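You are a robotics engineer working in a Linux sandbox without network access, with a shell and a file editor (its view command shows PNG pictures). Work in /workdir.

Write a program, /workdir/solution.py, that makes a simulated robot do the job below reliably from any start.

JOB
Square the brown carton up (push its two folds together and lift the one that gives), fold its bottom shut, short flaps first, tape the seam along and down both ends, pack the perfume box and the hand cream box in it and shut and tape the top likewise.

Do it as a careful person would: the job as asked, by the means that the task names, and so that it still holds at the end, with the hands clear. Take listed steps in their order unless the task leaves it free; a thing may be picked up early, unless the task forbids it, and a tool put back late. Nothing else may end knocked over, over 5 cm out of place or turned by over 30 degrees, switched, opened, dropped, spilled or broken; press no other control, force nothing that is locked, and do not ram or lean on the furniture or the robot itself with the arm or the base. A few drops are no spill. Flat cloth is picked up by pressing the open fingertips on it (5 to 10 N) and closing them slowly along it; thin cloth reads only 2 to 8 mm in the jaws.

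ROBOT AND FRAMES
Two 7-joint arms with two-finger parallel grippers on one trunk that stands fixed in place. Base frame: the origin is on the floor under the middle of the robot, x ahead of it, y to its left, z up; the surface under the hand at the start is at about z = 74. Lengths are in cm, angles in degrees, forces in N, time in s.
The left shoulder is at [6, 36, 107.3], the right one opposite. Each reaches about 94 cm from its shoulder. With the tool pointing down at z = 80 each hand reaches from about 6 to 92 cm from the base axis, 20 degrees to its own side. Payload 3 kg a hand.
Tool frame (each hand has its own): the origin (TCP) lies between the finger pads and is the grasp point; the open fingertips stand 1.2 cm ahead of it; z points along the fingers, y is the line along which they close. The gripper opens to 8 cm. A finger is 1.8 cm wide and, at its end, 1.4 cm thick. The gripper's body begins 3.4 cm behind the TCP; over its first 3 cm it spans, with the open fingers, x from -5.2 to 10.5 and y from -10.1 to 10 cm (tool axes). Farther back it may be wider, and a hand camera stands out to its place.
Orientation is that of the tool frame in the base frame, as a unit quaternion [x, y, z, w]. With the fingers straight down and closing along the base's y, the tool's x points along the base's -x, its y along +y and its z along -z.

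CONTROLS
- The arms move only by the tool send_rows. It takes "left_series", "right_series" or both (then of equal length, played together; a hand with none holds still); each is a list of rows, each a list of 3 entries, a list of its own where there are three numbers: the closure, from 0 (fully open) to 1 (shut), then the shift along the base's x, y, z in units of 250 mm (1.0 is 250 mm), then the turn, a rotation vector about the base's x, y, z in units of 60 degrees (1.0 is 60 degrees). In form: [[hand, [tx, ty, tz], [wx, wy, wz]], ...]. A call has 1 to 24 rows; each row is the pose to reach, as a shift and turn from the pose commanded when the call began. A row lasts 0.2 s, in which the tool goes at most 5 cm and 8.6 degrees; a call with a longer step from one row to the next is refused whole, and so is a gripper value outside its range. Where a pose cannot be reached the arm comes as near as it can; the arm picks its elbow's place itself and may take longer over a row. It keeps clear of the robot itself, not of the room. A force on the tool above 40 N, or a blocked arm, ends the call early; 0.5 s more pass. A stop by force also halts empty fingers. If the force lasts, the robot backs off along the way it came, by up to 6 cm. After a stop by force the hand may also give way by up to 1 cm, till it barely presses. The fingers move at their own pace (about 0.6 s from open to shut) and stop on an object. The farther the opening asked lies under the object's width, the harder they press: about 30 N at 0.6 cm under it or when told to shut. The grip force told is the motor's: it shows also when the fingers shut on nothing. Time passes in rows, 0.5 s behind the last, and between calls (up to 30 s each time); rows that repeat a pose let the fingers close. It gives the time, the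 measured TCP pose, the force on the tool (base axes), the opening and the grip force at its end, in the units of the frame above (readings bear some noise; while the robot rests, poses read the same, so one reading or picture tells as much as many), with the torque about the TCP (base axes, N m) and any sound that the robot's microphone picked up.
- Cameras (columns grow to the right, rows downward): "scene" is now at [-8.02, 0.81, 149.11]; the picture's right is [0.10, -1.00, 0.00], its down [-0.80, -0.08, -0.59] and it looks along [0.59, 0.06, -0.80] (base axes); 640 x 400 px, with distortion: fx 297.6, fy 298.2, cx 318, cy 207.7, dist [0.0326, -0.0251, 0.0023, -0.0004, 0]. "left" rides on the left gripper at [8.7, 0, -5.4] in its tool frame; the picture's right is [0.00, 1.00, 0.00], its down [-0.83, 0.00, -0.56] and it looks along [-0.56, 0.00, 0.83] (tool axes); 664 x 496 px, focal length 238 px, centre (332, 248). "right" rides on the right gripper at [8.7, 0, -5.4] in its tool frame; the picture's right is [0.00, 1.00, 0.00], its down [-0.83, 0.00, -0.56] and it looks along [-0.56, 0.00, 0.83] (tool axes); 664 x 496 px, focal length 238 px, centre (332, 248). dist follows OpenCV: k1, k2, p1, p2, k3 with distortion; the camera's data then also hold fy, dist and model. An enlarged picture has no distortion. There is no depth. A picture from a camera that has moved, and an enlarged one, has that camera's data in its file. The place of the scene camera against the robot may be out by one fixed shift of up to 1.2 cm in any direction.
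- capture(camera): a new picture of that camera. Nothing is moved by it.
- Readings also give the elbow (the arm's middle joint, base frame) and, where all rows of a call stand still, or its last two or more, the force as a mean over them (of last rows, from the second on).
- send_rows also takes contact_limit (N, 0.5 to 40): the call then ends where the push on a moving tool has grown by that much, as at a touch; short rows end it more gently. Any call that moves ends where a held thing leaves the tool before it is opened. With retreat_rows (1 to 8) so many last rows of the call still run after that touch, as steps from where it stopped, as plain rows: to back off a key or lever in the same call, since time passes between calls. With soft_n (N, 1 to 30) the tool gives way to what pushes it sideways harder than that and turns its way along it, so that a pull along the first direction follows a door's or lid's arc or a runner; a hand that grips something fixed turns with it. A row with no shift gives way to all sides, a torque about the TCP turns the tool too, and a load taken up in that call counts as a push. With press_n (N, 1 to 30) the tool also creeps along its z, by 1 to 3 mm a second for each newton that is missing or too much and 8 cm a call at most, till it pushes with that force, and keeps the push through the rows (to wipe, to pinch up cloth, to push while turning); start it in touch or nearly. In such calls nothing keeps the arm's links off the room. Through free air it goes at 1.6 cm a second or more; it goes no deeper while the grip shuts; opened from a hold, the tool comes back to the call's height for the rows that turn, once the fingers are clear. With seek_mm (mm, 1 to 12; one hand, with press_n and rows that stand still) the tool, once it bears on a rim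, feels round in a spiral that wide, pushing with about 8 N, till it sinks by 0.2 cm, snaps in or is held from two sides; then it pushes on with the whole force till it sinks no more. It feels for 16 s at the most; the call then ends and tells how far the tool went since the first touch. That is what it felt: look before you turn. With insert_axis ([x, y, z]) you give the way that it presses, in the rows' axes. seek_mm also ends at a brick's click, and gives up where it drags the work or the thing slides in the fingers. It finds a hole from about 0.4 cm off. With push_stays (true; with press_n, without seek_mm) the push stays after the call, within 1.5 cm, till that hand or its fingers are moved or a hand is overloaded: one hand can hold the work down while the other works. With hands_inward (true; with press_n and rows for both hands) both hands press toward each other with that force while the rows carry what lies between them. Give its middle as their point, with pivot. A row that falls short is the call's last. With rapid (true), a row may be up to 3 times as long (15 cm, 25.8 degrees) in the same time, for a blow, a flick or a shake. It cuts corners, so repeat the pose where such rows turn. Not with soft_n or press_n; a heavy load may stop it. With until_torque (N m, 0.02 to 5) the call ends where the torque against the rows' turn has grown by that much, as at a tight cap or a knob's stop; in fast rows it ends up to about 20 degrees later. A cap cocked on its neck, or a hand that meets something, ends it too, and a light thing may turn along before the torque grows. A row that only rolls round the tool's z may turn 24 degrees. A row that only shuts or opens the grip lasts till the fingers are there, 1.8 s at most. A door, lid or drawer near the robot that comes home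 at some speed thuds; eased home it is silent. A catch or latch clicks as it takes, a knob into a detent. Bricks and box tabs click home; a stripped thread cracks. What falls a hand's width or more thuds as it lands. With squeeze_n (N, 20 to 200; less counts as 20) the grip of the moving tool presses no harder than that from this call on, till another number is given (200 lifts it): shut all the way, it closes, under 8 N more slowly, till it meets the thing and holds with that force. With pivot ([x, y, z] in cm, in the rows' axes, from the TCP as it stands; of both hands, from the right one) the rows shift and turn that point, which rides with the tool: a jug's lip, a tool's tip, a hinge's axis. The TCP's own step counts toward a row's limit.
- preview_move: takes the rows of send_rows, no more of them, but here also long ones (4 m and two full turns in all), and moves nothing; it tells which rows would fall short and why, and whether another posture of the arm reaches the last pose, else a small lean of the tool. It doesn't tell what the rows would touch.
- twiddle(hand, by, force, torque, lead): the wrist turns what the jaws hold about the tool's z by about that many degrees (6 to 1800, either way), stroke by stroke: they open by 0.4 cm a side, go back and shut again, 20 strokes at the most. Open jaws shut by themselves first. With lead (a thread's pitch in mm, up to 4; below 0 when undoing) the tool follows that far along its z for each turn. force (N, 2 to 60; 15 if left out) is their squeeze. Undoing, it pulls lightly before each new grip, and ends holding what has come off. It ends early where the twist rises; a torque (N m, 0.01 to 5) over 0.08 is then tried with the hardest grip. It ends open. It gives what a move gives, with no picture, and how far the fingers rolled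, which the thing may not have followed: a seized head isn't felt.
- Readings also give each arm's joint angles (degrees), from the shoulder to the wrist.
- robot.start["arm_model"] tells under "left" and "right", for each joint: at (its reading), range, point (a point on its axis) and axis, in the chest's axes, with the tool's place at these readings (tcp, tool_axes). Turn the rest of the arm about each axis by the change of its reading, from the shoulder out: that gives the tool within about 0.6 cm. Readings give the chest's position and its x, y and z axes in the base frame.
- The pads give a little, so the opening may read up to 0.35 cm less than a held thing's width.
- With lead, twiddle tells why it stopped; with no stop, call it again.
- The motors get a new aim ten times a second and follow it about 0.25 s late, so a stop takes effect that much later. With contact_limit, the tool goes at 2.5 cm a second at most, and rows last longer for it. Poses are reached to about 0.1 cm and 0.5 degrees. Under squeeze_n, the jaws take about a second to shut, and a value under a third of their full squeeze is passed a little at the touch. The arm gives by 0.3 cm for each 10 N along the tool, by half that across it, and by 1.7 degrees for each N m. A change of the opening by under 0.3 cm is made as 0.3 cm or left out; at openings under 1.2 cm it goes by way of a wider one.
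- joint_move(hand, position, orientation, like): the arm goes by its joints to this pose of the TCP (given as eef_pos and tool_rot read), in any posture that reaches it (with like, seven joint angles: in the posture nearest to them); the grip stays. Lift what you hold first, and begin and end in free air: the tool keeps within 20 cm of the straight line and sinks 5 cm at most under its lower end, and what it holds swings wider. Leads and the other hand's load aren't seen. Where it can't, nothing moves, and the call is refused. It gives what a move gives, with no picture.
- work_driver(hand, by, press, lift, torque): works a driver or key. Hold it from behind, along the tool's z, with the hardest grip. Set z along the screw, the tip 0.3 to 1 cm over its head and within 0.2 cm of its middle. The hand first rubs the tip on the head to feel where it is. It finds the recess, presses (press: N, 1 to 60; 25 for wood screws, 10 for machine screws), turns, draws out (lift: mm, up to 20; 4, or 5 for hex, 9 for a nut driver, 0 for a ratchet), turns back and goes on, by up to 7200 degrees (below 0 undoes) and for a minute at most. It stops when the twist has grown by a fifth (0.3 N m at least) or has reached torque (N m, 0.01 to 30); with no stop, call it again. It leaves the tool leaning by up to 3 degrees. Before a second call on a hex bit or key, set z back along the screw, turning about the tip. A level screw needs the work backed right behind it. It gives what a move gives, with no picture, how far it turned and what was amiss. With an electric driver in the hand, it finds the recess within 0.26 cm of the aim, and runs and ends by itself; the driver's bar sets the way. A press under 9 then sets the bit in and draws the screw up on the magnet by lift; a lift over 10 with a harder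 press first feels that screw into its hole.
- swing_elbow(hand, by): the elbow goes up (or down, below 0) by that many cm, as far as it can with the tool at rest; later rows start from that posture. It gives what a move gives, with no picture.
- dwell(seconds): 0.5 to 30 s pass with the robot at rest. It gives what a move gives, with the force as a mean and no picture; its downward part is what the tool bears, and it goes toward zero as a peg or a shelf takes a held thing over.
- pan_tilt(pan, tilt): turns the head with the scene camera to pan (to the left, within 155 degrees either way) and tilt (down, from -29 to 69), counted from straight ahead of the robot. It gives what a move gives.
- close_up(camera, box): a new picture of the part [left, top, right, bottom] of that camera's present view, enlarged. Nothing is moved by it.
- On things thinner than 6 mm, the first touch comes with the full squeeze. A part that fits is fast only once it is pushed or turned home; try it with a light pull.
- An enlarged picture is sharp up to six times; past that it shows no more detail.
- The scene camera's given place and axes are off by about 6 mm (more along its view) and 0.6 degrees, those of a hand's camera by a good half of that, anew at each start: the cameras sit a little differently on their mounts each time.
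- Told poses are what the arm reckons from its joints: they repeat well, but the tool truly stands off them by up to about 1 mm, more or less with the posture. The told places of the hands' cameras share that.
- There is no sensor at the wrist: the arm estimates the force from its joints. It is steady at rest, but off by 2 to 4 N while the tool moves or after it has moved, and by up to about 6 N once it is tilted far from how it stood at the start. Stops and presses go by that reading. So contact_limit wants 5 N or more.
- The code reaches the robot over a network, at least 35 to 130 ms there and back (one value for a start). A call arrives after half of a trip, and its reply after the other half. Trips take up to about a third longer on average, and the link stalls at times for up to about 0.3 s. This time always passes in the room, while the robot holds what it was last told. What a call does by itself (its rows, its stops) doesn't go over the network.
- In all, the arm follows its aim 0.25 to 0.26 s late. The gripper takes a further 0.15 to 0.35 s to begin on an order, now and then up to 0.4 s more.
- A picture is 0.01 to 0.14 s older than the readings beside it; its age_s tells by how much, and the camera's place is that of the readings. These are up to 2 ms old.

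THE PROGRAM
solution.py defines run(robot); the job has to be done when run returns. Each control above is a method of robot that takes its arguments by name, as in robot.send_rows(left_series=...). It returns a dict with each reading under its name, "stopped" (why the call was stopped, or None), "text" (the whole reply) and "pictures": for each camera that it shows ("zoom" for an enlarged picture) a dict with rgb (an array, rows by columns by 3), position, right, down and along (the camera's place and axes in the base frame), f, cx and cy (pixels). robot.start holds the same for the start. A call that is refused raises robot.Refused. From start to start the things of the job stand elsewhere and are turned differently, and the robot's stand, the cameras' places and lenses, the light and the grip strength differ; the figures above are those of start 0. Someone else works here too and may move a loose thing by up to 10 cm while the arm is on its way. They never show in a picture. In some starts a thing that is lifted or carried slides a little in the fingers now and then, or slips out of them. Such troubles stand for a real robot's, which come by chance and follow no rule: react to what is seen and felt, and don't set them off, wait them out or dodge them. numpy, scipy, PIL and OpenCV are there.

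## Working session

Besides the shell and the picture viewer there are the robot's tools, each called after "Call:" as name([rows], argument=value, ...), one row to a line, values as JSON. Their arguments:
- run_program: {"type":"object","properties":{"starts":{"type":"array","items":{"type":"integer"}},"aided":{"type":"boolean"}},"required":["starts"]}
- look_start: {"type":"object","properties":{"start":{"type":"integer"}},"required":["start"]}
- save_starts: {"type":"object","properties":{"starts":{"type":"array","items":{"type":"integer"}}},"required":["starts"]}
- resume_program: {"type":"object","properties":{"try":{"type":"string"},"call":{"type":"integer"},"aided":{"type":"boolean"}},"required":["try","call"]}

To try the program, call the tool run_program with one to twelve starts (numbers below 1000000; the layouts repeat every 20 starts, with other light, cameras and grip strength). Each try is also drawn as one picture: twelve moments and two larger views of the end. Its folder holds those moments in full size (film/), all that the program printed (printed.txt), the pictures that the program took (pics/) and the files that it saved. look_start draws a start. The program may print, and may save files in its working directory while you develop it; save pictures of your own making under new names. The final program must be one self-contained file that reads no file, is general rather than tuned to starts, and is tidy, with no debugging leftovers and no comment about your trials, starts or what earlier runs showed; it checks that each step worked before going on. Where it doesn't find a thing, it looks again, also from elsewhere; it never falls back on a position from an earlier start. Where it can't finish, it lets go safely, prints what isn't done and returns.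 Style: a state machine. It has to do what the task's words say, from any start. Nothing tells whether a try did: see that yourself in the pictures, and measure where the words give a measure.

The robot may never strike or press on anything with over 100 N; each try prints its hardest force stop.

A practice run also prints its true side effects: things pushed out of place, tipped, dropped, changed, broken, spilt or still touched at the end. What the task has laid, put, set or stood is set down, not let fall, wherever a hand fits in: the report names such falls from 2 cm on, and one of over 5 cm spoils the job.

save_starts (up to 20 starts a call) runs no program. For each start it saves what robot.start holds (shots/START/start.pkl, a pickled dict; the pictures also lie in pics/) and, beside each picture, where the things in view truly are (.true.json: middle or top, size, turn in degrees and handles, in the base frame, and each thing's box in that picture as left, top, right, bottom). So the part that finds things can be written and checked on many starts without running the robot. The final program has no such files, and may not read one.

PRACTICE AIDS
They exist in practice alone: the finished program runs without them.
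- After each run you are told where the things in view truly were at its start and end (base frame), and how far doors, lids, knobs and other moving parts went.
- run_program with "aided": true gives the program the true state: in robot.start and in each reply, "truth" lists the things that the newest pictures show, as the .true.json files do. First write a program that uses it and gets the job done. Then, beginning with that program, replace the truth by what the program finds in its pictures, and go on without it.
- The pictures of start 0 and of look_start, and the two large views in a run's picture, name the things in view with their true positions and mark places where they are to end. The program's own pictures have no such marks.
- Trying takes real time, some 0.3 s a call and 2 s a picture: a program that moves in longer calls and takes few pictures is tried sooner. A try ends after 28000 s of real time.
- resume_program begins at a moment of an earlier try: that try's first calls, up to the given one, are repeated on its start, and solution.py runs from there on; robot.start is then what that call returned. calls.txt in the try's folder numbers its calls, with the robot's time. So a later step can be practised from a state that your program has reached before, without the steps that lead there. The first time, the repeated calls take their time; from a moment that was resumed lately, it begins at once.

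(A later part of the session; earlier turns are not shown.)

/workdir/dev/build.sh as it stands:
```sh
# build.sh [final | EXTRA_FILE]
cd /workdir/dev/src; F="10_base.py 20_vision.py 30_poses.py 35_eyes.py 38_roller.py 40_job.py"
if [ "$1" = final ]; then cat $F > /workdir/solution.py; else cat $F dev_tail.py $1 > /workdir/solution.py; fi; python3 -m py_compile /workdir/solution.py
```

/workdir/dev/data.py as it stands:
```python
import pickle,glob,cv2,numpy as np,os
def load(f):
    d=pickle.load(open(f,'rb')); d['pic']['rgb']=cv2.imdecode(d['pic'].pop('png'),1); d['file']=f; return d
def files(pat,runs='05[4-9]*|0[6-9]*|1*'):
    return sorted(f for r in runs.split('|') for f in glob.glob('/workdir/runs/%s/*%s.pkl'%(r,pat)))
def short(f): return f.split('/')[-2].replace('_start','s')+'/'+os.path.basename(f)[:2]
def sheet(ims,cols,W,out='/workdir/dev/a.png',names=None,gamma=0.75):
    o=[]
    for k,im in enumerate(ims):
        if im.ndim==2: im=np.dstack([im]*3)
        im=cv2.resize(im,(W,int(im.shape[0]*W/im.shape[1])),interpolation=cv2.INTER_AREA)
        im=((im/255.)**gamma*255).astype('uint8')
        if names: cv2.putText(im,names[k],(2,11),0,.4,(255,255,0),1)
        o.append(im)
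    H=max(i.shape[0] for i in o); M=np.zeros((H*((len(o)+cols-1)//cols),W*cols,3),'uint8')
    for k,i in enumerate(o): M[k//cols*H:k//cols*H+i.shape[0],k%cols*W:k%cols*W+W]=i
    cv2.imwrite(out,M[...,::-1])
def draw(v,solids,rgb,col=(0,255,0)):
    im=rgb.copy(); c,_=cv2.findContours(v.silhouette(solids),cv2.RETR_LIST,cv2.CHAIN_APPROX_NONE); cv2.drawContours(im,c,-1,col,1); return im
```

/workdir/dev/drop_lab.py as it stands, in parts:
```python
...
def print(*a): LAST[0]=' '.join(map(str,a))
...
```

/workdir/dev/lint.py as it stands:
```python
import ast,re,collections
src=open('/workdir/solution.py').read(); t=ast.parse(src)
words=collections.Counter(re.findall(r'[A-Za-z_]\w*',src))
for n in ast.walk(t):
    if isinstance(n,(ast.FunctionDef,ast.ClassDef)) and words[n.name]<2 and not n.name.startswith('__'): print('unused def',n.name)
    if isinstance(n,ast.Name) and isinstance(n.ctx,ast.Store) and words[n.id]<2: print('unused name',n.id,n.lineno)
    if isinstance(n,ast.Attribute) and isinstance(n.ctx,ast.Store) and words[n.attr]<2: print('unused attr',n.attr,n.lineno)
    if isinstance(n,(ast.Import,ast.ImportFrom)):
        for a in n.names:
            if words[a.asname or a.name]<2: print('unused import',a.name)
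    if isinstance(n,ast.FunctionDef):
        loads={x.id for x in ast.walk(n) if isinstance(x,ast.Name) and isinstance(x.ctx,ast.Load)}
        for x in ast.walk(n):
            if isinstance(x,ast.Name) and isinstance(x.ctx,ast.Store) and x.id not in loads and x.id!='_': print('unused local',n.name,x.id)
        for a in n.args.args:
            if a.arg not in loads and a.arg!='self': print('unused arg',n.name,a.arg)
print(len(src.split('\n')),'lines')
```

Call:
run_program(starts=[318,314,306,303,315])

```text
start 318: the program ran to its end; ended at 692 s after 321 calls; force stops 0; side effects: none; picture: runs/126_start318/film.png
truly, at the start (base frame, cm): brown carton middle [44.1, -16.8, 74.2], turned -107.0 degrees; perfume box middle [52.4, 25.9, 76.4], turned -126.0 degrees; brown carton inside top [40.0, -15.6, 81.8], turned -107.0 degrees; hand cream box middle [62.4, 19.3, 76.2], turned -121.0 degrees; wooden tray middle [57.4, 22.6, 74.6], turned -34.0 degrees; brown carton back top flap middle [47.9, -33.7, 75.1], turned to 0.0 degrees (shut 90.0, open 0.0); brown carton front top flap middle [52.3, -19.4, 74.2], turned to 0.0 degrees (shut 90.0, open 0.0); brown carton back wall middle [39.6, -31.1, 75.1], turned to 178.0 degrees (shut 90.0, open 0.0); brown carton left top flap middle [53.0, -15.9, 74.8], turned to 0.0 degrees (shut 90.0, open 0.0); brown carton left wall middle [45.1, -13.4, 74.8], turned to 2.0 degrees (shut 90.0, open 0.0); brown carton back bottom flap middle [31.4, -28.6, 75.1], turned to 0.0 degrees (shut 90.0, open 0.0); brown carton front bottom flap middle [35.8, -14.2, 74.2], turned to 0.0 degrees (shut 90.0, open 0.0); brown carton left bottom flap middle [37.2, -11.0, 74.8], turned to 0.0 degrees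 (shut 90.0, open 0.0); red tape gun middle [45.5, -54.6, 76.9], turned -17.0 degrees; carton leaflet middle [85.5, -28.8, 87.3], turned -88.0 degrees
truly, at the end (base frame, cm): brown carton middle [52.4, -5.9, 79.0], turned 25.0 degrees; red tape gun middle [46.2, -54.9, 76.9], turned -16.0 degrees; wooden tray middle [57.4, 22.6, 74.6], turned -34.0 degrees; brown carton left top flap middle [49.2, -15.9, 83.1], turned to 94.6 degrees (shut 90.0, open 0.0); brown carton back top flap middle [57.7, -16.2, 83.8], turned to 90.4 degrees (shut 90.0, open 0.0); brown carton left wall middle [45.8, -17.6, 79.0], turned to 88.6 degrees (shut 90.0, open 0.0); brown carton back wall middle [59.3, -19.7, 79.0], turned to 91.4 degrees (shut 90.0, open 0.0); brown carton front top flap middle [54.1, -9.4, 83.8], turned to 90.5 degrees (shut 90.0, open 0.0)
truly, parts that move: brown carton back top flap turns from 90 (shut) to 0 (open) degrees: 0 at the start, -94.5 to 90.4 on the way, 90.4 at the end; brown carton front top flap turns from 90 (shut) to 0 (open) degrees: 0 at the start, -94.1 to 90.5 on the way, 90.5 at the end; brown carton back wall turns from 90 (shut) to 0 (open) degrees: 178 at the start, 46.8 to 178 on the way, 91.4 at the end; brown carton left top flap turns from 90 (shut) to 0 (open) degrees: 0 at the start, 0 to 158 on the way, 94.6 at the end; brown carton left wall turns from 90 (shut) to 0 (open) degrees: 2 at the start, 2 to 133.2 on the way, 88.6 at the end; brown carton back bottom flap turns from 90 (shut) to 0 (open) degrees: 0 at the start, 0 to 90.5 on the way, 90 at the end; brown carton front bottom flap turns from 90 (shut) to 0 (open) degrees: 0 at the start, 0 to 90.4 on the way, 90 at the end; brown carton left bottom flap turns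 from 90 (shut) to 0 (open) degrees: 0 at the start, 0 to 154.2 on the way, 89.7 at the end
The carton is packed and taped.

start 314: the program ran to its end; ended at 717 s after 337 calls; force stops 0; side effects: none; picture: runs/126_start314/film.png
truly, at the start (base frame, cm): brown carton middle [52.1, -13.4, 74.2], turned -84.0 degrees; perfume box middle [64.6, 18.6, 76.4], turned 124.0 degrees; brown carton inside top [48.0, -13.9, 81.8], turned -84.0 degrees; hand cream box middle [55.0, 11.4, 76.2], turned 129.0 degrees; wooden tray middle [59.8, 15.0, 74.6], turned -143.0 degrees; brown carton back wall middle [53.8, -28.3, 75.1], turned to 178.0 degrees (shut 90.0, open 0.0); brown carton back top flap middle [62.4, -27.4, 75.1], turned to 0.0 degrees (shut 90.0, open 0.0); brown carton back bottom flap middle [45.3, -29.3, 75.1], turned to 0.0 degrees (shut 90.0, open 0.0); red tape gun middle [52.8, -47.2, 76.9], turned 16.0 degrees; brown carton front top flap middle [60.7, -12.5, 74.2], turned to 0.0 degrees (shut 90.0, open 0.0); brown carton left wall middle [51.7, -10.0, 74.8], turned to 2.0 degrees (shut 90.0, open 0.0); brown carton left top flap middle [59.9, -9.0, 74.8], turned to 0.0 degrees (shut 90.0, open 0.0); brown carton front bottom flap middle [43.6, -14.4, 74.2], turned to 0.0 degrees (shut 90.0, open 0.0); brown carton left bottom flap middle [43.6, -10.9, 74.8], turned to 0.0 degrees (shut 90.0, open 0.0); carton leaflet middle [90.8, -23.7, 87.3], turned -85.0 degrees
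truly, at the end (base frame, cm): brown carton middle [52.9, -7.1, 79.0], turned 26.0 degrees; red tape gun middle [53.1, -47.3, 76.9], turned 16.0 degrees; brown carton left top flap middle [49.4, -17.5, 83.2], turned to 93.7 degrees (shut 90.0, open 0.0); brown carton back top flap middle [57.4, -17.8, 83.8], turned to 90.4 degrees (shut 90.0, open 0.0); brown carton left wall middle [45.9, -19.0, 79.0], turned to 92.1 degrees (shut 90.0, open 0.0); wooden tray middle [59.8, 15.0, 74.6], turned -143.0 degrees; brown carton back wall middle [59.0, -21.2, 79.0], turned to 87.9 degrees (shut 90.0, open 0.0); brown carton front top flap middle [54.6, -10.6, 83.8], turned to 90.4 degrees (shut 90.0, open 0.0)
truly, parts that move: brown carton back wall turns from 90 (shut) to 0 (open) degrees: 178 at the start, 45 to 178 on the way, 87.9 at the end; brown carton back top flap turns from 90 (shut) to 0 (open) degrees: 0 at the start, -94.5 to 90.4 on the way, 90.4 at the end; brown carton back bottom flap turns from 90 (shut) to 0 (open) degrees: 0 at the start, 0 to 90.4 on the way, 90 at the end; brown carton front top flap turns from 90 (shut) to 0 (open) degrees: 0 at the start, -94 to 90.4 on the way, 90.4 at the end; brown carton left wall turns from 90 (shut) to 0 (open) degrees: 2 at the start, 2 to 135 on the way, 92.1 at the end; brown carton left top flap turns from 90 (shut) to 0 (open) degrees: 0 at the start, 0 to 156.4 on the way, 93.7 at the end; brown carton front bottom flap turns from 90 (shut) to 0 (open) degrees: 0 at the start, 0 to 90.4 on the way, 90 at the end; brown carton left bottom flap turns from 90 (shut) to 0 (open) degrees: 0 at the start, 0 to 156.7 on the way, 90.8 at the end
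The carton is packed and taped.

start 306: the program ran to its end; ended at 713 s after 320 calls; force stops 0; side effects: none; picture: runs/126_start306/film.png
truly, at the start (base frame, cm): brown carton middle [46.7, -8.9, 74.2], turned -107.0 degrees; perfume box middle [54.6, 26.5, 76.4], turned 114.0 degrees; brown carton inside top [42.6, -7.6, 81.8], turned -107.0 degrees; hand cream box middle [43.8, 21.3, 76.2], turned 119.0 degrees; wooden tray middle [49.2, 23.9, 74.6], turned -154.0 degrees; brown carton front top flap middle [54.9, -11.4, 74.2], turned to 0.0 degrees (shut 90.0, open 0.0); brown carton left top flap middle [55.6, -7.9, 74.8], turned to 0.0 degrees (shut 90.0, open 0.0); brown carton back top flap middle [50.5, -25.7, 75.1], turned to 0.0 degrees (shut 90.0, open 0.0); brown carton left wall middle [47.7, -5.5, 74.8], turned to 2.0 degrees (shut 90.0, open 0.0); brown carton back wall middle [42.3, -23.2, 75.1], turned to 178.0 degrees (shut 90.0, open 0.0); carton leaflet middle [90.5, -25.0, 87.3], turned -84.0 degrees; brown carton left bottom flap middle [39.8, -3.1, 74.8], turned to 0.0 degrees (shut 90.0, open 0.0); brown carton front bottom flap middle [38.4, -6.3, 74.2], turned to 0.0 degrees (shut 90.0, open 0.0); brown carton back bottom flap middle [34.0, -20.6, 75.1], turned to 0.0 degrees (shut 90.0, open 0.0); red tape gun middle [50.8, -50.8, 76.9], turned -3.0 degrees
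truly, at the end (base frame, cm): brown carton middle [52.0, -6.2, 79.0], turned 25.0 degrees; red tape gun middle [51.4, -50.9, 76.9], turned -4.0 degrees; wooden tray middle [49.2, 23.9, 74.6], turned -154.0 degrees; brown carton left top flap middle [48.6, -16.2, 83.1], turned to 94.4 degrees (shut 90.0, open 0.0); brown carton back top flap middle [57.0, -16.6, 83.8], turned to 90.4 degrees (shut 90.0, open 0.0); brown carton left wall middle [45.2, -17.8, 79.0], turned to 89.3 degrees (shut 90.0, open 0.0); brown carton back wall middle [58.7, -20.1, 79.0], turned to 90.7 degrees (shut 90.0, open 0.0); brown carton front top flap middle [53.7, -9.7, 83.8], turned to 90.5 degrees (shut 90.0, open 0.0)
truly, parts that move: brown carton front top flap turns from 90 (shut) to 0 (open) degrees: 0 at the start, -93.9 to 90.5 on the way, 90.5 at the end; brown carton left top flap turns from 90 (shut) to 0 (open) degrees: 0 at the start, 0 to 157.6 on the way, 94.4 at the end; brown carton back top flap turns from 90 (shut) to 0 (open) degrees: 0 at the start, -94.6 to 90.5 on the way, 90.4 at the end; brown carton left wall turns from 90 (shut) to 0 (open) degrees: 2 at the start, 2 to 135 on the way, 89.3 at the end; brown carton back wall turns from 90 (shut) to 0 (open) degrees: 178 at the start, 45 to 178 on the way, 90.7 at the end; brown carton left bottom flap turns from 90 (shut) to 0 (open) degrees: 0 at the start, 0 to 155.1 on the way, 90.1 at the end; brown carton front bottom flap turns from 90 (shut) to 0 (open) degrees: 0 at the start, 0 to 90.5 on the way, 90 at the end; brown carton back bottom flap turns from 90 (shut) to 0 (open) degrees: 0 at the start, 0 to 90.5 on the way, 90 at the end
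The carton is packed and taped.

start 303: the program ran to its end; ended at 736 s after 350 calls; force stops 0; side effects: none; picture: runs/126_start303/film.png
truly, at the start (base frame, cm): brown carton middle [45.5, -8.5, 74.2], turned -90.0 degrees; perfume box middle [49.5, 28.8, 76.4], turned -154.0 degrees; brown carton inside top [41.2, -8.5, 81.8], turned -90.0 degrees; hand cream box middle [55.3, 18.2, 76.2], turned -149.0 degrees; wooden tray middle [52.4, 23.5, 74.6], turned -61.0 degrees; brown carton back top flap middle [54.1, -23.5, 75.1], turned to 0.0 degrees (shut 90.0, open 0.0); brown carton back wall middle [45.5, -23.5, 75.1], turned to 178.0 degrees (shut 90.0, open 0.0); brown carton front top flap middle [54.1, -8.5, 74.2], turned to 0.0 degrees (shut 90.0, open 0.0); carton leaflet middle [85.5, -16.0, 87.3], turned -90.0 degrees; brown carton left top flap middle [53.7, -5.0, 74.8], turned to 0.0 degrees (shut 90.0, open 0.0); brown carton left wall middle [45.5, -5.0, 74.8], turned to 2.0 degrees (shut 90.0, open 0.0); brown carton back bottom flap middle [36.8, -23.5, 75.1], turned to 0.0 degrees (shut 90.0, open 0.0); red tape gun middle [47.6, -46.9, 76.9], turned 0.0 degrees; brown carton front bottom flap middle [36.8, -8.5, 74.2], turned to 0.0 degrees (shut 90.0, open 0.0); brown carton left bottom flap middle [37.2, -5.0, 74.8], turned to 0.0 degrees (shut 90.0, open 0.0)
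truly, at the end (base frame, cm): brown carton middle [52.2, -2.2, 79.0], turned 27.0 degrees; red tape gun middle [48.1, -46.9, 76.9], turned -1.0 degrees; wooden tray middle [52.4, 23.5, 74.6], turned -61.0 degrees; brown carton left top flap middle [49.0, -12.6, 83.2], turned to 92.7 degrees (shut 90.0, open 0.0); brown carton front top flap middle [54.0, -5.5, 83.8], turned to 90.4 degrees (shut 90.0, open 0.0); brown carton back top flap middle [57.0, -12.7, 83.8], turned to 90.4 degrees (shut 90.0, open 0.0); brown carton left wall middle [45.6, -14.2, 79.0], turned to 92.0 degrees (shut 90.0, open 0.0); brown carton back wall middle [58.8, -16.1, 79.0], turned to 88.0 degrees (shut 90.0, open 0.0); brown carton right top flap middle [62.0, -5.6, 83.2], turned to 93.3 degrees (shut 90.0, open 0.0)
truly, parts that move: brown carton back top flap turns from 90 (shut) to 0 (open) degrees: 0 at the start, -94.4 to 90.4 on the way, 90.4 at the end; brown carton back wall turns from 90 (shut) to 0 (open) degrees: 178 at the start, 45 to 178 on the way, 88 at the end; brown carton front top flap turns from 90 (shut) to 0 (open) degrees: 0 at the start, -92.9 to 90.4 on the way, 90.4 at the end; brown carton left top flap turns from 90 (shut) to 0 (open) degrees: 0 at the start, 0 to 154.8 on the way, 92.7 at the end; brown carton left wall turns from 90 (shut) to 0 (open) degrees: 2 at the start, 2 to 135 on the way, 92 at the end; brown carton back bottom flap turns from 90 (shut) to 0 (open) degrees: 0 at the start, 0 to 90.4 on the way, 90 at the end; brown carton front bottom flap turns from 90 (shut) to 0 (open) degrees: 0 at the start, 0 to 90.5 on the way, 90 at the end; brown carton left bottom flap turns from 90 (shut) to 0 (open) degrees: 0 at the start, 0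 to 155.9 on the way, 90.4 at the end
pack: stopped in row 4 (left hand): the held thing left the tool; the commanded pose is now the measured one
The carton is packed and taped.

start 315: the program ran to its end; ended at 708 s after 330 calls; force stops 1, the hardest at 40 N; side effects: none; picture: runs/126_start315/film.png
truly, at the start (base frame, cm): brown carton middle [49.0, 0.1, 74.2], turned 3.0 degrees; perfume box middle [65.0, 25.0, 76.4], turned 89.0 degrees; brown carton inside top [49.2, -4.1, 81.8], turned 3.0 degrees; hand cream box middle [53.0, 24.7, 76.2], turned 93.0 degrees; wooden tray middle [59.0, 24.8, 74.6], turned -179.0 degrees; carton leaflet middle [85.7, -20.1, 87.3], turned -97.0 degrees; brown carton front top flap middle [48.6, 8.7, 74.2], turned to 0.0 degrees (shut 90.0, open 0.0); brown carton left top flap middle [45.1, 8.1, 74.8], turned to 0.0 degrees (shut 90.0, open 0.0); brown carton back bottom flap middle [64.4, -7.9, 75.1], turned to 0.0 degrees (shut 90.0, open 0.0); brown carton back top flap middle [63.6, 9.4, 75.1], turned to 0.0 degrees (shut 90.0, open 0.0); brown carton front bottom flap middle [49.4, -8.6, 74.2], turned to 0.0 degrees (shut 90.0, open 0.0); brown carton left wall middle [45.5, -0.1, 74.8], turned to 2.0 degrees (shut 90.0, open 0.0); brown carton back wall middle [64.0, 0.8, 75.1], turned to 178.0 degrees (shut 90.0, open 0.0); red tape gun middle [44.9, -42.4, 76.9], turned -11.0 degrees; brown carton left bottom flap middle [45.9, -8.3, 74.8], turned to 0.0 degrees (shut 90.0, open 0.0)
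truly, at the end (base frame, cm): brown carton middle [52.0, -2.1, 79.0], turned 25.0 degrees; red tape gun middle [45.3, -43.0, 76.9], turned -11.0 degrees; wooden tray middle [59.0, 24.8, 74.6], turned -179.0 degrees; brown carton left top flap middle [48.7, -12.1, 83.2], turned to 93.2 degrees (shut 90.0, open 0.0); brown carton front top flap middle [53.7, -5.5, 83.8], turned to 90.5 degrees (shut 90.0, open 0.0); brown carton back top flap middle [57.1, -12.5, 83.8], turned to 90.4 degrees (shut 90.0, open 0.0); brown carton left wall middle [45.2, -13.7, 79.0], turned to 89.3 degrees (shut 90.0, open 0.0); brown carton back wall middle [58.7, -15.9, 79.0], turned to 90.7 degrees (shut 90.0, open 0.0); brown carton right top flap middle [62.1, -5.9, 83.2], turned to 92.6 degrees (shut 90.0, open 0.0)
truly, parts that move: brown carton front top flap turns from 90 (shut) to 0 (open) degrees: 0 at the start, -94.5 to 90.5 on the way, 90.5 at the end; brown carton left top flap turns from 90 (shut) to 0 (open) degrees: 0 at the start, 0 to 155.7 on the way, 93.2 at the end; brown carton back bottom flap turns from 90 (shut) to 0 (open) degrees: 0 at the start, 0 to 90.5 on the way, 90 at the end; brown carton back top flap turns from 90 (shut) to 0 (open) degrees: 0 at the start, -93.7 to 90.5 on the way, 90.4 at the end; brown carton front bottom flap turns from 90 (shut) to 0 (open) degrees: 0 at the start, 0 to 90.5 on the way, 90 at the end; brown carton left wall turns from 90 (shut) to 0 (open) degrees: 2 at the start, 2 to 133.6 on the way, 89.3 at the end; brown carton back wall turns from 90 (shut) to 0 (open) degrees: 178 at the start, 46.4 to 178 on the way, 90.7 at the end; brown carton left bottom flap turns from 90 (shut) to 0 (open) degrees: 0 at the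 start, 0 to 155.6 on the way, 90.3 at the end
The carton is packed and taped.
```

```bash
cd /workdir; cp dev/final_124.py solution.py; bash dev/sum.sh 126; for d in runs/126_*; do echo $d $(grep -c POSTURE $d/log.txt); grep POSTURE $d/log.txt | awk '!s[$3]++' | cut -c1-170; grep -E "FORCE" $d/log.txt | awk '{m=($5>$10)?$5:$10; if(m>x[$3])x[$3]=m} END{for(k in x) printf "%s %s; ",k,x[k]; print ""}'; done
```

```text
126_start303 ppQUslcgTrceboP!kPkPkslcgTrc. grip ['34'] shares 0.00 1.00 1.00 1.00 0.00 0.21 0.20 0.00 1.00 1.00 1.00 maxerr  elbow 46
        #197 send_rows [] stopped in row 4 (left hand): the held thing left the tool; the commanded pose is now the measured one
126_start306 ppQUslcgTrceboPkPkslcgTrc. grip ['29'] shares 0.00 1.00 1.00 1.00 0.23 0.23 0.00 1.00 1.00 1.00 maxerr  elbow 42
126_start314 pppQUslcgTrceboPkPkslcgTrc. grip ['43'] shares 0.00 1.00 1.00 1.00 0.23 0.22 0.00 1.00 1.00 1.00 maxerr  elbow 41
126_start315 pppQUslcgTrceboPkPkslcgTrc. grip ['26'] shares 0.00 1.00 1.00 1.00 0.19 0.18 0.00 1.00 1.00 1.00 maxerr  elbow 51
        #47 send_rows [] stopped in row 3 (left hand): the force on the tool passed its limit at 40 N (the readings are from after the stop); the commanded pose is now the mea
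126_start318 ppQUslcgTrceboPkPkslcgTrc. grip ['24'] shares 0.00 1.00 1.00 1.00 0.22 0.21 0.00 1.00 1.00 1.00 maxerr  elbow 42
runs/126_start303 0
tape 19; return_gun 19; fold_long_flaps 17; 
runs/126_start306 0
tape 21; square 18; return_gun 19; fold_long_flaps 19; 
runs/126_start314 0
tape 20; square 22; return_gun 20; fold_long_flaps 18; 
runs/126_start315 0
tape 21; square 19; return_gun 19; fold_long_flaps 18; 
runs/126_start318 0
tape 21; square 19; return_gun 21; 
```

```bash
cd /workdir && bash dev/build.sh final && python3 dev/lint.py; awk 'length>120' solution.py | head; wc -l solution.py; diff solution.py dev/final_124.py; cp solution.py dev/final_127.py; rm -rf dev/src_127; cp -r dev/src dev/src_127; md5sum solution.py
```

```text
1746 lines
1745 solution.py
1328,1329c1328
<         nearer = np.clip(min(spot.x for spot in path) - 48, -4, 4)      # keeps the wrists off the shoulders
<         offset = turn(Z, -flat.yaw) @ heading(line - 90) * nearer
---
>         offset = turn(Z, -flat.yaw) @ heading(line - 90) * 4
20de48f1db346f15575522c6da9d28bb  solution.py
```

Call:
run_program(starts=[400,401,402,403,404,405,406], aided=false)

```text
start 400: the program ran to its end; ended at 798 s after 365 calls; force stops 1, the hardest at 40 N; side effects: none; picture: runs/127_start400/film.png
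truly, at the start (base frame, cm): brown carton middle [46.0, -15.2, 74.2], turned -63.0 degrees; perfume box middle [50.8, 27.9, 76.4], turned -173.0 degrees; brown carton inside top [42.2, -17.1, 81.8], turned -63.0 degrees; hand cream box middle [52.7, 16.1, 76.2], turned -169.0 degrees; wooden tray middle [51.7, 22.0, 74.6], turned -81.0 degrees; brown carton back wall middle [52.7, -28.6, 75.1], turned to 178.0 degrees (shut 90.0, open 0.0); brown carton back bottom flap middle [45.0, -32.5, 75.1], turned to 0.0 degrees (shut 90.0, open 0.0); brown carton back top flap middle [60.4, -24.7, 75.1], turned to 0.0 degrees (shut 90.0, open 0.0); brown carton front bottom flap middle [38.3, -19.1, 74.2], turned to 0.0 degrees (shut 90.0, open 0.0); brown carton left wall middle [44.4, -12.0, 74.8], turned to 2.0 degrees (shut 90.0, open 0.0); brown carton left bottom flap middle [37.0, -15.7, 74.8], turned to 0.0 degrees (shut 90.0, open 0.0); brown carton front top flap middle [53.7, -11.3, 74.2], turned to 0.0 degrees (shut 90.0, open 0.0); brown carton left top flap middle [51.8, -8.3, 74.8], turned to 0.0 degrees (shut 90.0, open 0.0); red tape gun middle [52.4, -55.4, 76.9], turned 18.0 degrees
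truly, at the end (base frame, cm): brown carton middle [52.5, -6.2, 79.0], turned 25.0 degrees; red tape gun middle [52.8, -54.8, 76.9], turned 18.0 degrees; wooden tray middle [51.7, 22.0, 74.6], turned -81.0 degrees; brown carton left top flap middle [49.1, -16.3, 83.2], turned to 93.5 degrees (shut 90.0, open 0.0); brown carton back top flap middle [57.4, -16.6, 83.8], turned to 90.5 degrees (shut 90.0, open 0.0); brown carton left wall middle [45.6, -17.9, 79.0], turned to 89.8 degrees (shut 90.0, open 0.0); brown carton back wall middle [59.0, -20.1, 79.0], turned to 90.2 degrees (shut 90.0, open 0.0); brown carton front top flap middle [54.1, -9.6, 83.8], turned to 90.5 degrees (shut 90.0, open 0.0)
truly, parts that move: brown carton back wall turns from 90 (shut) to 0 (open) degrees: 178 at the start, 45 to 178 on the way, 90.2 at the end; brown carton back bottom flap turns from 90 (shut) to 0 (open) degrees: 0 at the start, 0 to 90.6 on the way, 90 at the end; brown carton back top flap turns from 90 (shut) to 0 (open) degrees: 0 at the start, -94.3 to 90.5 on the way, 90.5 at the end; brown carton front bottom flap turns from 90 (shut) to 0 (open) degrees: 0 at the start, 0 to 90.6 on the way, 90 at the end; brown carton left wall turns from 90 (shut) to 0 (open) degrees: 2 at the start, 2 to 135 on the way, 89.8 at the end; brown carton left bottom flap turns from 90 (shut) to 0 (open) degrees: 0 at the start, 0 to 154.5 on the way, 89.7 at the end; brown carton front top flap turns from 90 (shut) to 0 (open) degrees: 0 at the start, -93.6 to 90.5 on the way, 90.5 at the end; brown carton left top flap turns from 90 (shut) to 0 (open) degrees: 0 at the start, 0 to 156.1 on the way, 93.5 at the end
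square: stopped in row 24 (right hand): the force on the tool passed its limit at 40 N (the readings are from after the stop); the commanded pose is now the measured one
The carton is packed and taped.

start 401: the program ran to its end; ended at 697 s after 323 calls; force stops 0; side effects: none; picture: runs/127_start401/film.png
truly, at the start (base frame, cm): brown carton middle [70.1, -10.1, 74.2], turned -70.0 degrees; perfume box middle [77.6, 17.5, 76.4], turned 36.0 degrees; brown carton inside top [66.1, -11.5, 81.8], turned -70.0 degrees; hand cream box middle [70.1, 26.9, 76.2], turned 41.0 degrees; wooden tray middle [73.9, 22.2, 74.6], turned 129.0 degrees; brown carton left bottom flap middle [61.1, -9.5, 74.8], turned to 0.0 degrees (shut 90.0, open 0.0); brown carton front bottom flap middle [62.0, -13.0, 74.2], turned to 0.0 degrees (shut 90.0, open 0.0); brown carton back bottom flap middle [67.0, -27.1, 75.1], turned to 0.0 degrees (shut 90.0, open 0.0); brown carton left wall middle [68.9, -6.8, 74.8], turned to 2.0 degrees (shut 90.0, open 0.0); brown carton left top flap middle [76.7, -4.0, 74.8], turned to 0.0 degrees (shut 90.0, open 0.0); brown carton back wall middle [75.1, -24.2, 75.1], turned to 178.0 degrees (shut 90.0, open 0.0); brown carton front top flap middle [78.2, -7.2, 74.2], turned to 0.0 degrees (shut 90.0, open 0.0); brown carton back top flap middle [83.2, -21.3, 75.1], turned to 0.0 degrees (shut 90.0, open 0.0)
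truly, at the end (base frame, cm): brown carton middle [57.6, -7.6, 79.0], turned 19.0 degrees; brown carton left top flap middle [52.9, -17.4, 83.3], turned to 91.8 degrees (shut 90.0, open 0.0); brown carton back top flap middle [60.8, -18.7, 83.8], turned to 90.4 degrees (shut 90.0, open 0.0); brown carton left wall middle [49.2, -18.5, 79.0], turned to 92.0 degrees (shut 90.0, open 0.0); brown carton back wall middle [62.0, -22.3, 79.0], turned to 88.0 degrees (shut 90.0, open 0.0); brown carton front top flap middle [58.8, -11.2, 83.8], turned to 90.4 degrees (shut 90.0, open 0.0); red tape gun middle [72.0, -49.5, 76.9], turned -13.0 degrees
truly, parts that move: brown carton left bottom flap turns from 90 (shut) to 0 (open) degrees: 0 at the start, 0 to 157.2 on the way, 91.1 at the end; brown carton front bottom flap turns from 90 (shut) to 0 (open) degrees: 0 at the start, 0 to 90.4 on the way, 90 at the end; brown carton back bottom flap turns from 90 (shut) to 0 (open) degrees: 0 at the start, 0 to 90.5 on the way, 90 at the end; brown carton left wall turns from 90 (shut) to 0 (open) degrees: 2 at the start, 2 to 135 on the way, 92 at the end; brown carton left top flap turns from 90 (shut) to 0 (open) degrees: 0 at the start, 0 to 153.6 on the way, 91.8 at the end; brown carton back wall turns from 90 (shut) to 0 (open) degrees: 178 at the start, 45 to 178 on the way, 88 at the end; brown carton front top flap turns from 90 (shut) to 0 (open) degrees: 0 at the start, -94.8 to 90.4 on the way, 90.4 at the end; brown carton back top flap turns from 90 (shut) to 0 (open) degrees: 0 at the start, -94.7 to 90.4 on the way, 90.4 at the end
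The carton is packed and taped.

start 402: the program ran to its end; ended at 700 s after 326 calls; force stops 0; side effects: none; picture: runs/127_start402/film.png
truly, at the start (base frame, cm): brown carton middle [63.2, -15.4, 74.2], turned -79.0 degrees; perfume box middle [76.9, 11.3, 76.4], turned 52.0 degrees; brown carton inside top [59.1, -16.3, 81.8], turned -79.0 degrees; hand cream box middle [67.2, 18.4, 76.2], turned 56.0 degrees; brown carton back bottom flap middle [57.6, -31.8, 75.1], turned to 0.0 degrees (shut 90.0, open 0.0); brown carton back wall middle [66.1, -30.1, 75.1], turned to 178.0 degrees (shut 90.0, open 0.0); brown carton front bottom flap middle [54.7, -17.1, 74.2], turned to 0.0 degrees (shut 90.0, open 0.0); brown carton left bottom flap middle [54.4, -13.6, 74.8], turned to 0.0 degrees (shut 90.0, open 0.0); brown carton left wall middle [62.5, -12.0, 74.8], turned to 2.0 degrees (shut 90.0, open 0.0); wooden tray middle [72.1, 14.8, 74.6], turned 144.0 degrees; brown carton back top flap middle [74.6, -28.4, 75.1], turned to 0.0 degrees (shut 90.0, open 0.0); red tape gun middle [61.9, -55.1, 76.9], turned 17.0 degrees; brown carton front top flap middle [71.6, -13.7, 74.2], turned to 0.0 degrees (shut 90.0, open 0.0); brown carton left top flap middle [70.6, -10.4, 74.8], turned to 0.0 degrees (shut 90.0, open 0.0)
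truly, at the end (base frame, cm): brown carton middle [52.7, -8.2, 79.0], turned 26.0 degrees; brown carton left top flap middle [49.2, -18.5, 83.1], turned to 94.6 degrees (shut 90.0, open 0.0); brown carton back top flap middle [57.2, -18.8, 83.8], turned to 90.4 degrees (shut 90.0, open 0.0); brown carton left wall middle [45.7, -20.1, 79.0], turned to 92.1 degrees (shut 90.0, open 0.0); red tape gun middle [62.3, -55.2, 76.9], turned 17.0 degrees; brown carton back wall middle [58.8, -22.3, 79.0], turned to 87.9 degrees (shut 90.0, open 0.0); brown carton front top flap middle [54.4, -11.6, 83.8], turned to 90.4 degrees (shut 90.0, open 0.0)
truly, parts that move: brown carton back bottom flap turns from 90 (shut) to 0 (open) degrees: 0 at the start, 0 to 90.4 on the way, 90 at the end; brown carton back wall turns from 90 (shut) to 0 (open) degrees: 178 at the start, 45 to 178 on the way, 87.9 at the end; brown carton front bottom flap turns from 90 (shut) to 0 (open) degrees: 0 at the start, 0 to 90.4 on the way, 90 at the end; brown carton left bottom flap turns from 90 (shut) to 0 (open) degrees: 0 at the start, 0 to 156.3 on the way, 90.6 at the end; brown carton left wall turns from 90 (shut) to 0 (open) degrees: 2 at the start, 2 to 135 on the way, 92.1 at the end; brown carton back top flap turns from 90 (shut) to 0 (open) degrees: 0 at the start, -94 to 90.5 on the way, 90.4 at the end; brown carton front top flap turns from 90 (shut) to 0 (open) degrees: 0 at the start, -93.8 to 90.4 on the way, 90.4 at the end; brown carton left top flap turns from 90 (shut) to 0 (open) degrees: 0 at the start, 0 to 157.9 on the way, 94.6 at the end
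The carton is packed and taped.

start 403: the program ran to its end; ended at 695 s after 324 calls; force stops 0; side effects: none; picture: runs/127_start403/film.png
truly, at the start (base frame, cm): brown carton middle [45.5, -8.5, 74.2], turned -90.0 degrees; perfume box middle [49.5, 28.8, 76.4], turned -154.0 degrees; brown carton inside top [41.2, -8.5, 81.8], turned -90.0 degrees; hand cream box middle [55.3, 18.2, 76.2], turned -149.0 degrees; carton leaflet middle [85.5, -16.0, 87.3], turned -90.0 degrees; brown carton back top flap middle [54.1, -23.5, 75.1], turned to 0.0 degrees (shut 90.0, open 0.0); brown carton front top flap middle [54.1, -8.5, 74.2], turned to 0.0 degrees (shut 90.0, open 0.0); brown carton left top flap middle [53.7, -5.0, 74.8], turned to 0.0 degrees (shut 90.0, open 0.0); brown carton back wall middle [45.5, -23.5, 75.1], turned to 178.0 degrees (shut 90.0, open 0.0); wooden tray middle [52.4, 23.5, 74.6], turned -61.0 degrees; brown carton left wall middle [45.5, -5.0, 74.8], turned to 2.0 degrees (shut 90.0, open 0.0); brown carton back bottom flap middle [36.8, -23.5, 75.1], turned to 0.0 degrees (shut 90.0, open 0.0); red tape gun middle [47.6, -47.0, 76.9], turned 0.0 degrees; brown carton front bottom flap middle [36.8, -8.5, 74.2], turned to 0.0 degrees (shut 90.0, open 0.0); brown carton left bottom flap middle [37.2, -5.0, 74.8], turned to 0.0 degrees (shut 90.0, open 0.0)
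truly, at the end (base frame, cm): brown carton middle [52.2, -1.8, 79.0], turned 25.0 degrees; red tape gun middle [47.8, -46.8, 76.9], turned -1.0 degrees; wooden tray middle [52.4, 23.5, 74.6], turned -62.0 degrees; brown carton front top flap middle [53.8, -5.3, 83.8], turned to 90.5 degrees (shut 90.0, open 0.0); brown carton left top flap middle [48.8, -11.9, 83.2], turned to 92.9 degrees (shut 90.0, open 0.0); brown carton back top flap middle [57.2, -12.3, 83.8], turned to 90.5 degrees (shut 90.0, open 0.0); brown carton left wall middle [45.4, -13.5, 79.0], turned to 89.5 degrees (shut 90.0, open 0.0); brown carton back wall middle [58.8, -15.7, 79.0], turned to 90.5 degrees (shut 90.0, open 0.0); brown carton right top flap middle [62.2, -5.7, 83.2], turned to 93.3 degrees (shut 90.0, open 0.0)
truly, parts that move: brown carton back top flap turns from 90 (shut) to 0 (open) degrees: 0 at the start, -94.8 to 90.5 on the way, 90.5 at the end; brown carton front top flap turns from 90 (shut) to 0 (open) degrees: 0 at the start, -94.6 to 90.5 on the way, 90.5 at the end; brown carton left top flap turns from 90 (shut) to 0 (open) degrees: 0 at the start, 0 to 154.7 on the way, 92.9 at the end; brown carton back wall turns from 90 (shut) to 0 (open) degrees: 178 at the start, 45.7 to 178 on the way, 90.5 at the end; brown carton left wall turns from 90 (shut) to 0 (open) degrees: 2 at the start, 2 to 134.3 on the way, 89.5 at the end; brown carton back bottom flap turns from 90 (shut) to 0 (open) degrees: 0 at the start, 0 to 90.5 on the way, 90 at the end; brown carton front bottom flap turns from 90 (shut) to 0 (open) degrees: 0 at the start, 0 to 90.5 on the way, 90 at the end; brown carton left bottom flap turns from 90 (shut) to 0 (open) degrees: 0 at the start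, 0 to 155.3 on the way, 90.1 at the end
The carton is packed and taped.

start 404: the program ran to its end; ended at 791 s after 387 calls; force stops 0; side effects: none; picture: runs/127_start404/film.png
truly, at the start (base frame, cm): brown carton middle [58.4, -10.5, 74.2], turned 43.0 degrees; perfume box middle [55.7, 18.7, 76.4], turned -45.0 degrees; brown carton inside top [61.3, -13.6, 81.8], turned 43.0 degrees; hand cream box middle [63.9, 27.5, 76.2], turned -40.0 degrees; brown carton left bottom flap middle [61.4, -19.0, 74.8], turned to 0.0 degrees (shut 90.0, open 0.0); red tape gun middle [60.6, -45.3, 76.9], turned -4.0 degrees; brown carton front bottom flap middle [64.3, -16.9, 74.2], turned to 0.0 degrees (shut 90.0, open 0.0); brown carton left wall middle [55.8, -12.9, 74.8], turned to 2.0 degrees (shut 90.0, open 0.0); wooden tray middle [59.8, 23.1, 74.6], turned 47.0 degrees; brown carton left top flap middle [50.2, -6.9, 74.8], turned to 0.0 degrees (shut 90.0, open 0.0); brown carton front top flap middle [52.5, -4.2, 74.2], turned to 0.0 degrees (shut 90.0, open 0.0); brown carton back top flap middle [63.5, 6.0, 75.1], turned to 0.0 degrees (shut 90.0, open 0.0); brown carton back bottom flap middle [75.3, -6.7, 75.1], turned to 0.0 degrees (shut 90.0, open 0.0); brown carton back wall middle [69.4, -0.4, 75.1], turned to 178.0 degrees (shut 90.0, open 0.0)
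truly, at the end (base frame, cm): brown carton middle [52.7, -5.9, 79.0], turned 26.0 degrees; red tape gun middle [61.0, -45.4, 76.9], turned -4.0 degrees; wooden tray middle [59.8, 23.1, 74.6], turned 47.0 degrees; brown carton left top flap middle [49.3, -16.1, 83.2], turned to 93.3 degrees (shut 90.0, open 0.0); brown carton back top flap middle [57.6, -16.4, 83.8], turned to 90.5 degrees (shut 90.0, open 0.0); brown carton left wall middle [45.9, -17.7, 79.0], turned to 90.6 degrees (shut 90.0, open 0.0); brown carton back wall middle [59.2, -19.8, 79.0], turned to 89.4 degrees (shut 90.0, open 0.0); brown carton front top flap middle [54.4, -9.3, 83.8], turned to 90.5 degrees (shut 90.0, open 0.0)
truly, parts that move: brown carton left bottom flap turns from 90 (shut) to 0 (open) degrees: 0 at the start, 0 to 154.3 on the way, 89.7 at the end; brown carton front bottom flap turns from 90 (shut) to 0 (open) degrees: 0 at the start, 0 to 90.5 on the way, 90 at the end; brown carton left wall turns from 90 (shut) to 0 (open) degrees: 2 at the start, 2 to 134.5 on the way, 90.6 at the end; brown carton left top flap turns from 90 (shut) to 0 (open) degrees: 0 at the start, 0 to 155.8 on the way, 93.3 at the end; brown carton front top flap turns from 90 (shut) to 0 (open) degrees: 0 at the start, -93.2 to 90.5 on the way, 90.5 at the end; brown carton back top flap turns from 90 (shut) to 0 (open) degrees: 0 at the start, -93.1 to 90.5 on the way, 90.5 at the end; brown carton back bottom flap turns from 90 (shut) to 0 (open) degrees: 0 at the start, 0 to 90.5 on the way, 90 at the end; brown carton back wall turns from 90 (shut) to 0 (open) degrees: 178 at the start, 45.5 to 178 on the way, 89.4 at the end
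inspect: joint_move was refused: it found no way there; nothing moved
take_gun: stopped in row 9 (right hand): the held thing left the tool; the commanded pose is now the measured one
The carton is packed and taped.

start 405: the program ran to its end; ended at 688 s after 322 calls; force stops 0; side effects: none; picture: runs/127_start405/film.png
truly, at the start (base frame, cm): brown carton middle [53.6, -10.6, 74.2], turned -55.0 degrees; perfume box middle [47.8, 19.4, 76.4], turned -108.0 degrees; brown carton inside top [50.1, -13.0, 81.8], turned -55.0 degrees; hand cream box middle [59.4, 16.3, 76.2], turned -103.0 degrees; brown carton front bottom flap middle [46.5, -15.5, 74.2], turned to 0.0 degrees (shut 90.0, open 0.0); wooden tray middle [53.6, 17.8, 74.6], turned -15.0 degrees; brown carton left bottom flap middle [44.8, -12.4, 74.8], turned to 0.0 degrees (shut 90.0, open 0.0); brown carton back bottom flap middle [55.1, -27.8, 75.1], turned to 0.0 degrees (shut 90.0, open 0.0); brown carton left wall middle [51.6, -7.7, 74.8], turned to 2.0 degrees (shut 90.0, open 0.0); brown carton back wall middle [62.2, -22.8, 75.1], turned to 178.0 degrees (shut 90.0, open 0.0); brown carton left top flap middle [58.3, -3.0, 74.8], turned to 0.0 degrees (shut 90.0, open 0.0); brown carton front top flap middle [60.7, -5.6, 74.2], turned to 0.0 degrees (shut 90.0, open 0.0); brown carton back top flap middle [69.3, -17.9, 75.1], turned to 0.0 degrees (shut 90.0, open 0.0); red tape gun middle [49.8, -49.7, 76.9], turned -18.0 degrees
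truly, at the end (base frame, cm): brown carton middle [52.2, -3.2, 79.0], turned 26.0 degrees; red tape gun middle [50.0, -50.1, 76.9], turned -17.0 degrees; wooden tray middle [53.6, 17.8, 74.6], turned -15.0 degrees; brown carton left top flap middle [49.1, -13.2, 83.1], turned to 94.7 degrees (shut 90.0, open 0.0); brown carton back top flap middle [57.6, -13.4, 83.8], turned to 90.4 degrees (shut 90.0, open 0.0); brown carton left wall middle [45.7, -15.0, 79.0], turned to 88.7 degrees (shut 90.0, open 0.0); brown carton front top flap middle [53.9, -6.7, 83.8], turned to 90.5 degrees (shut 90.0, open 0.0); brown carton back wall middle [59.3, -16.9, 79.0], turned to 91.3 degrees (shut 90.0, open 0.0)
truly, parts that move: brown carton front bottom flap turns from 90 (shut) to 0 (open) degrees: 0 at the start, 0 to 90.5 on the way, 90 at the end; brown carton left bottom flap turns from 90 (shut) to 0 (open) degrees: 0 at the start, 0 to 154.7 on the way, 89.7 at the end; brown carton back bottom flap turns from 90 (shut) to 0 (open) degrees: 0 at the start, 0 to 90.6 on the way, 90 at the end; brown carton left wall turns from 90 (shut) to 0 (open) degrees: 2 at the start, 2 to 134.1 on the way, 88.7 at the end; brown carton back wall turns from 90 (shut) to 0 (open) degrees: 178 at the start, 45.9 to 178 on the way, 91.3 at the end; brown carton left top flap turns from 90 (shut) to 0 (open) degrees: 0 at the start, 0 to 158.1 on the way, 94.7 at the end; brown carton front top flap turns from 90 (shut) to 0 (open) degrees: 0 at the start, -93.5 to 90.5 on the way, 90.5 at the end; brown carton back top flap turns from 90 (shut) to 0 (open) degrees: 0 at the start, -94.2 to 90.4 on the way, 90.4 at the end
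The carton is packed and taped.

start 406: the program ran to its end; ended at 801 s after 405 calls; force stops 0; side effects: none; picture: runs/127_start406/film.png
truly, at the start (base frame, cm): brown carton middle [46.7, -8.9, 74.2], turned -107.0 degrees; perfume box middle [54.6, 26.5, 76.4], turned 114.0 degrees; brown carton inside top [42.6, -7.6, 81.8], turned -107.0 degrees; hand cream box middle [43.8, 21.3, 76.2], turned 119.0 degrees; wooden tray middle [49.2, 23.9, 74.6], turned -154.0 degrees; brown carton front top flap middle [54.9, -11.4, 74.2], turned to 0.0 degrees (shut 90.0, open 0.0); brown carton left top flap middle [55.6, -7.9, 74.8], turned to 0.0 degrees (shut 90.0, open 0.0); brown carton back top flap middle [50.5, -25.7, 75.1], turned to 0.0 degrees (shut 90.0, open 0.0); carton leaflet middle [90.5, -25.0, 87.3], turned -84.0 degrees; brown carton left wall middle [47.7, -5.5, 74.8], turned to 2.0 degrees (shut 90.0, open 0.0); brown carton back wall middle [42.3, -23.2, 75.1], turned to 178.0 degrees (shut 90.0, open 0.0); brown carton left bottom flap middle [39.8, -3.1, 74.8], turned to 0.0 degrees (shut 90.0, open 0.0); brown carton front bottom flap middle [38.4, -6.3, 74.2], turned to 0.0 degrees (shut 90.0, open 0.0); brown carton back bottom flap middle [34.0, -20.6, 75.1], turned to 0.0 degrees (shut 90.0, open 0.0); red tape gun middle [50.8, -50.8, 76.9], turned -3.0 degrees
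truly, at the end (base frame, cm): brown carton middle [52.4, -6.2, 79.0], turned 26.0 degrees; red tape gun middle [51.2, -51.0, 76.9], turned -4.0 degrees; wooden tray middle [49.2, 23.9, 74.6], turned -154.0 degrees; brown carton left top flap middle [49.1, -16.3, 83.1], turned to 95.2 degrees (shut 90.0, open 0.0); brown carton back top flap middle [57.5, -16.6, 83.8], turned to 90.4 degrees (shut 90.0, open 0.0); brown carton left wall middle [45.7, -17.9, 79.0], turned to 89.3 degrees (shut 90.0, open 0.0); brown carton back wall middle [59.2, -20.0, 79.0], turned to 90.7 degrees (shut 90.0, open 0.0); brown carton front top flap middle [54.1, -9.7, 83.8], turned to 90.5 degrees (shut 90.0, open 0.0)
truly, parts that move: brown carton front top flap turns from 90 (shut) to 0 (open) degrees: 0 at the start, -93.2 to 90.6 on the way, 90.5 at the end; brown carton left top flap turns from 90 (shut) to 0 (open) degrees: 0 at the start, 0 to 158.8 on the way, 95.2 at the end; brown carton back top flap turns from 90 (shut) to 0 (open) degrees: 0 at the start, -94.1 to 90.5 on the way, 90.4 at the end; brown carton left wall turns from 90 (shut) to 0 (open) degrees: 2 at the start, 2 to 135 on the way, 89.3 at the end; brown carton back wall turns from 90 (shut) to 0 (open) degrees: 178 at the start, 45 to 178 on the way, 90.7 at the end; brown carton left bottom flap turns from 90 (shut) to 0 (open) degrees: 0 at the start, 0 to 156 on the way, 90.5 at the end; brown carton front bottom flap turns from 90 (shut) to 0 (open) degrees: 0 at the start, 0 to 90.5 on the way, 90 at the end; brown carton back bottom flap turns from 90 (shut) to 0 (open) degrees: 0 at the start, 0 to 90.5 on the way, 90 at the end
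pack: stopped in row 3 (left hand): the held thing left the tool; the commanded pose is now the measured one
pack: stopped in row 3 (left hand): the held thing left the tool; the commanded pose is now the measured one
The carton is packed and taped.
```

```bash
cd /workdir && cat dev/proof.py | head -60; python3 dev/proof.py '127_*'; python3 -c "
from PIL import Image; print(Image.open('dev/a.png').size)"
```

```text
"""contact sheet for final-build runs: bottom (near, far), contents, top (near, far)"""
import sys; sys.path.insert(0,'/workdir/dev')
from data import *
import json
ims=[];names=[]
def rd(f): return cv2.imread(f)[...,::-1]
def mid(im,k=.33,up=.8,dn=1.0):
    h,w=im.shape[:2]; k=min(h,w)*k
    return cv2.resize(im[max(0,int(h/2-k*up)):int(h/2+k*dn),int(w/2-k):int(w/2+k)],(300,270),interpolation=cv2.INTER_AREA)
for r in sys.argv[1:]:
  for d in sorted(glob.glob('/workdir/runs/'+r)):
    al=sorted(glob.glob(d+'/pics/*.png'),key=lambda f:int(os.path.basename(f).split('_')[0]))
    kind=[os.path.basename(f).split('_')[1][:-4] for f in al]
    checks=[]
    for i in range(4,len(al)):
        if kind[i-3:i+1]==['zoom','left','right','right']:
            j=json.load(open(al[i][:-4]+'.json')); 
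            prev=json.load(open(al[i-4][:-4]+'.json'))
            if j['position'][0]>66 and j['position'][2]<112 and j['along'][0]<-.2 and j['position'][1]>-30: checks.append(i)
    lefts=[i for i in range(len(al)-1) if kind[i]=='left' and kind[i+1]!='right']
    packed=next(i for i in range(lefts[-1],len(al)) if kind[i]=='zoom')
    tag=d.split('start')[-1]
    print(tag,[os.path.basename(al[i]) for i in checks],os.path.basename(al[packed]))
    b=[i for i in checks if i<packed][-1]; t=checks[-1]
    for i,nm in((b,'bottom'),(t,'top')):
        ims+=[mid(rd(al[i-3])),cv2.resize(rd(al[i])[190:390,225:445],(300,270))]; names+=[tag+' '+nm,'far wall']
        if nm=='bottom': ims.append(mid(rd(al[packed]),.36,.9,.9)); names.append('packed')
sheet(ims,5,230,names=names,gamma=.6)
400 ['225_right.png', '412_right.png'] 317_zoom.png
401 ['181_right.png', '367_right.png'] 274_zoom.png
402 ['181_right.png', '370_right.png'] 275_zoom.png
403 ['183_right.png', '368_right.png'] 276_zoom.png
404 ['210_right.png', '433_right.png'] 305_zoom.png
405 ['178_right.png', '365_right.png'] 272_zoom.png
406 ['198_right.png', '452_right.png'] 360_zoom.png
(1150, 1449)
```

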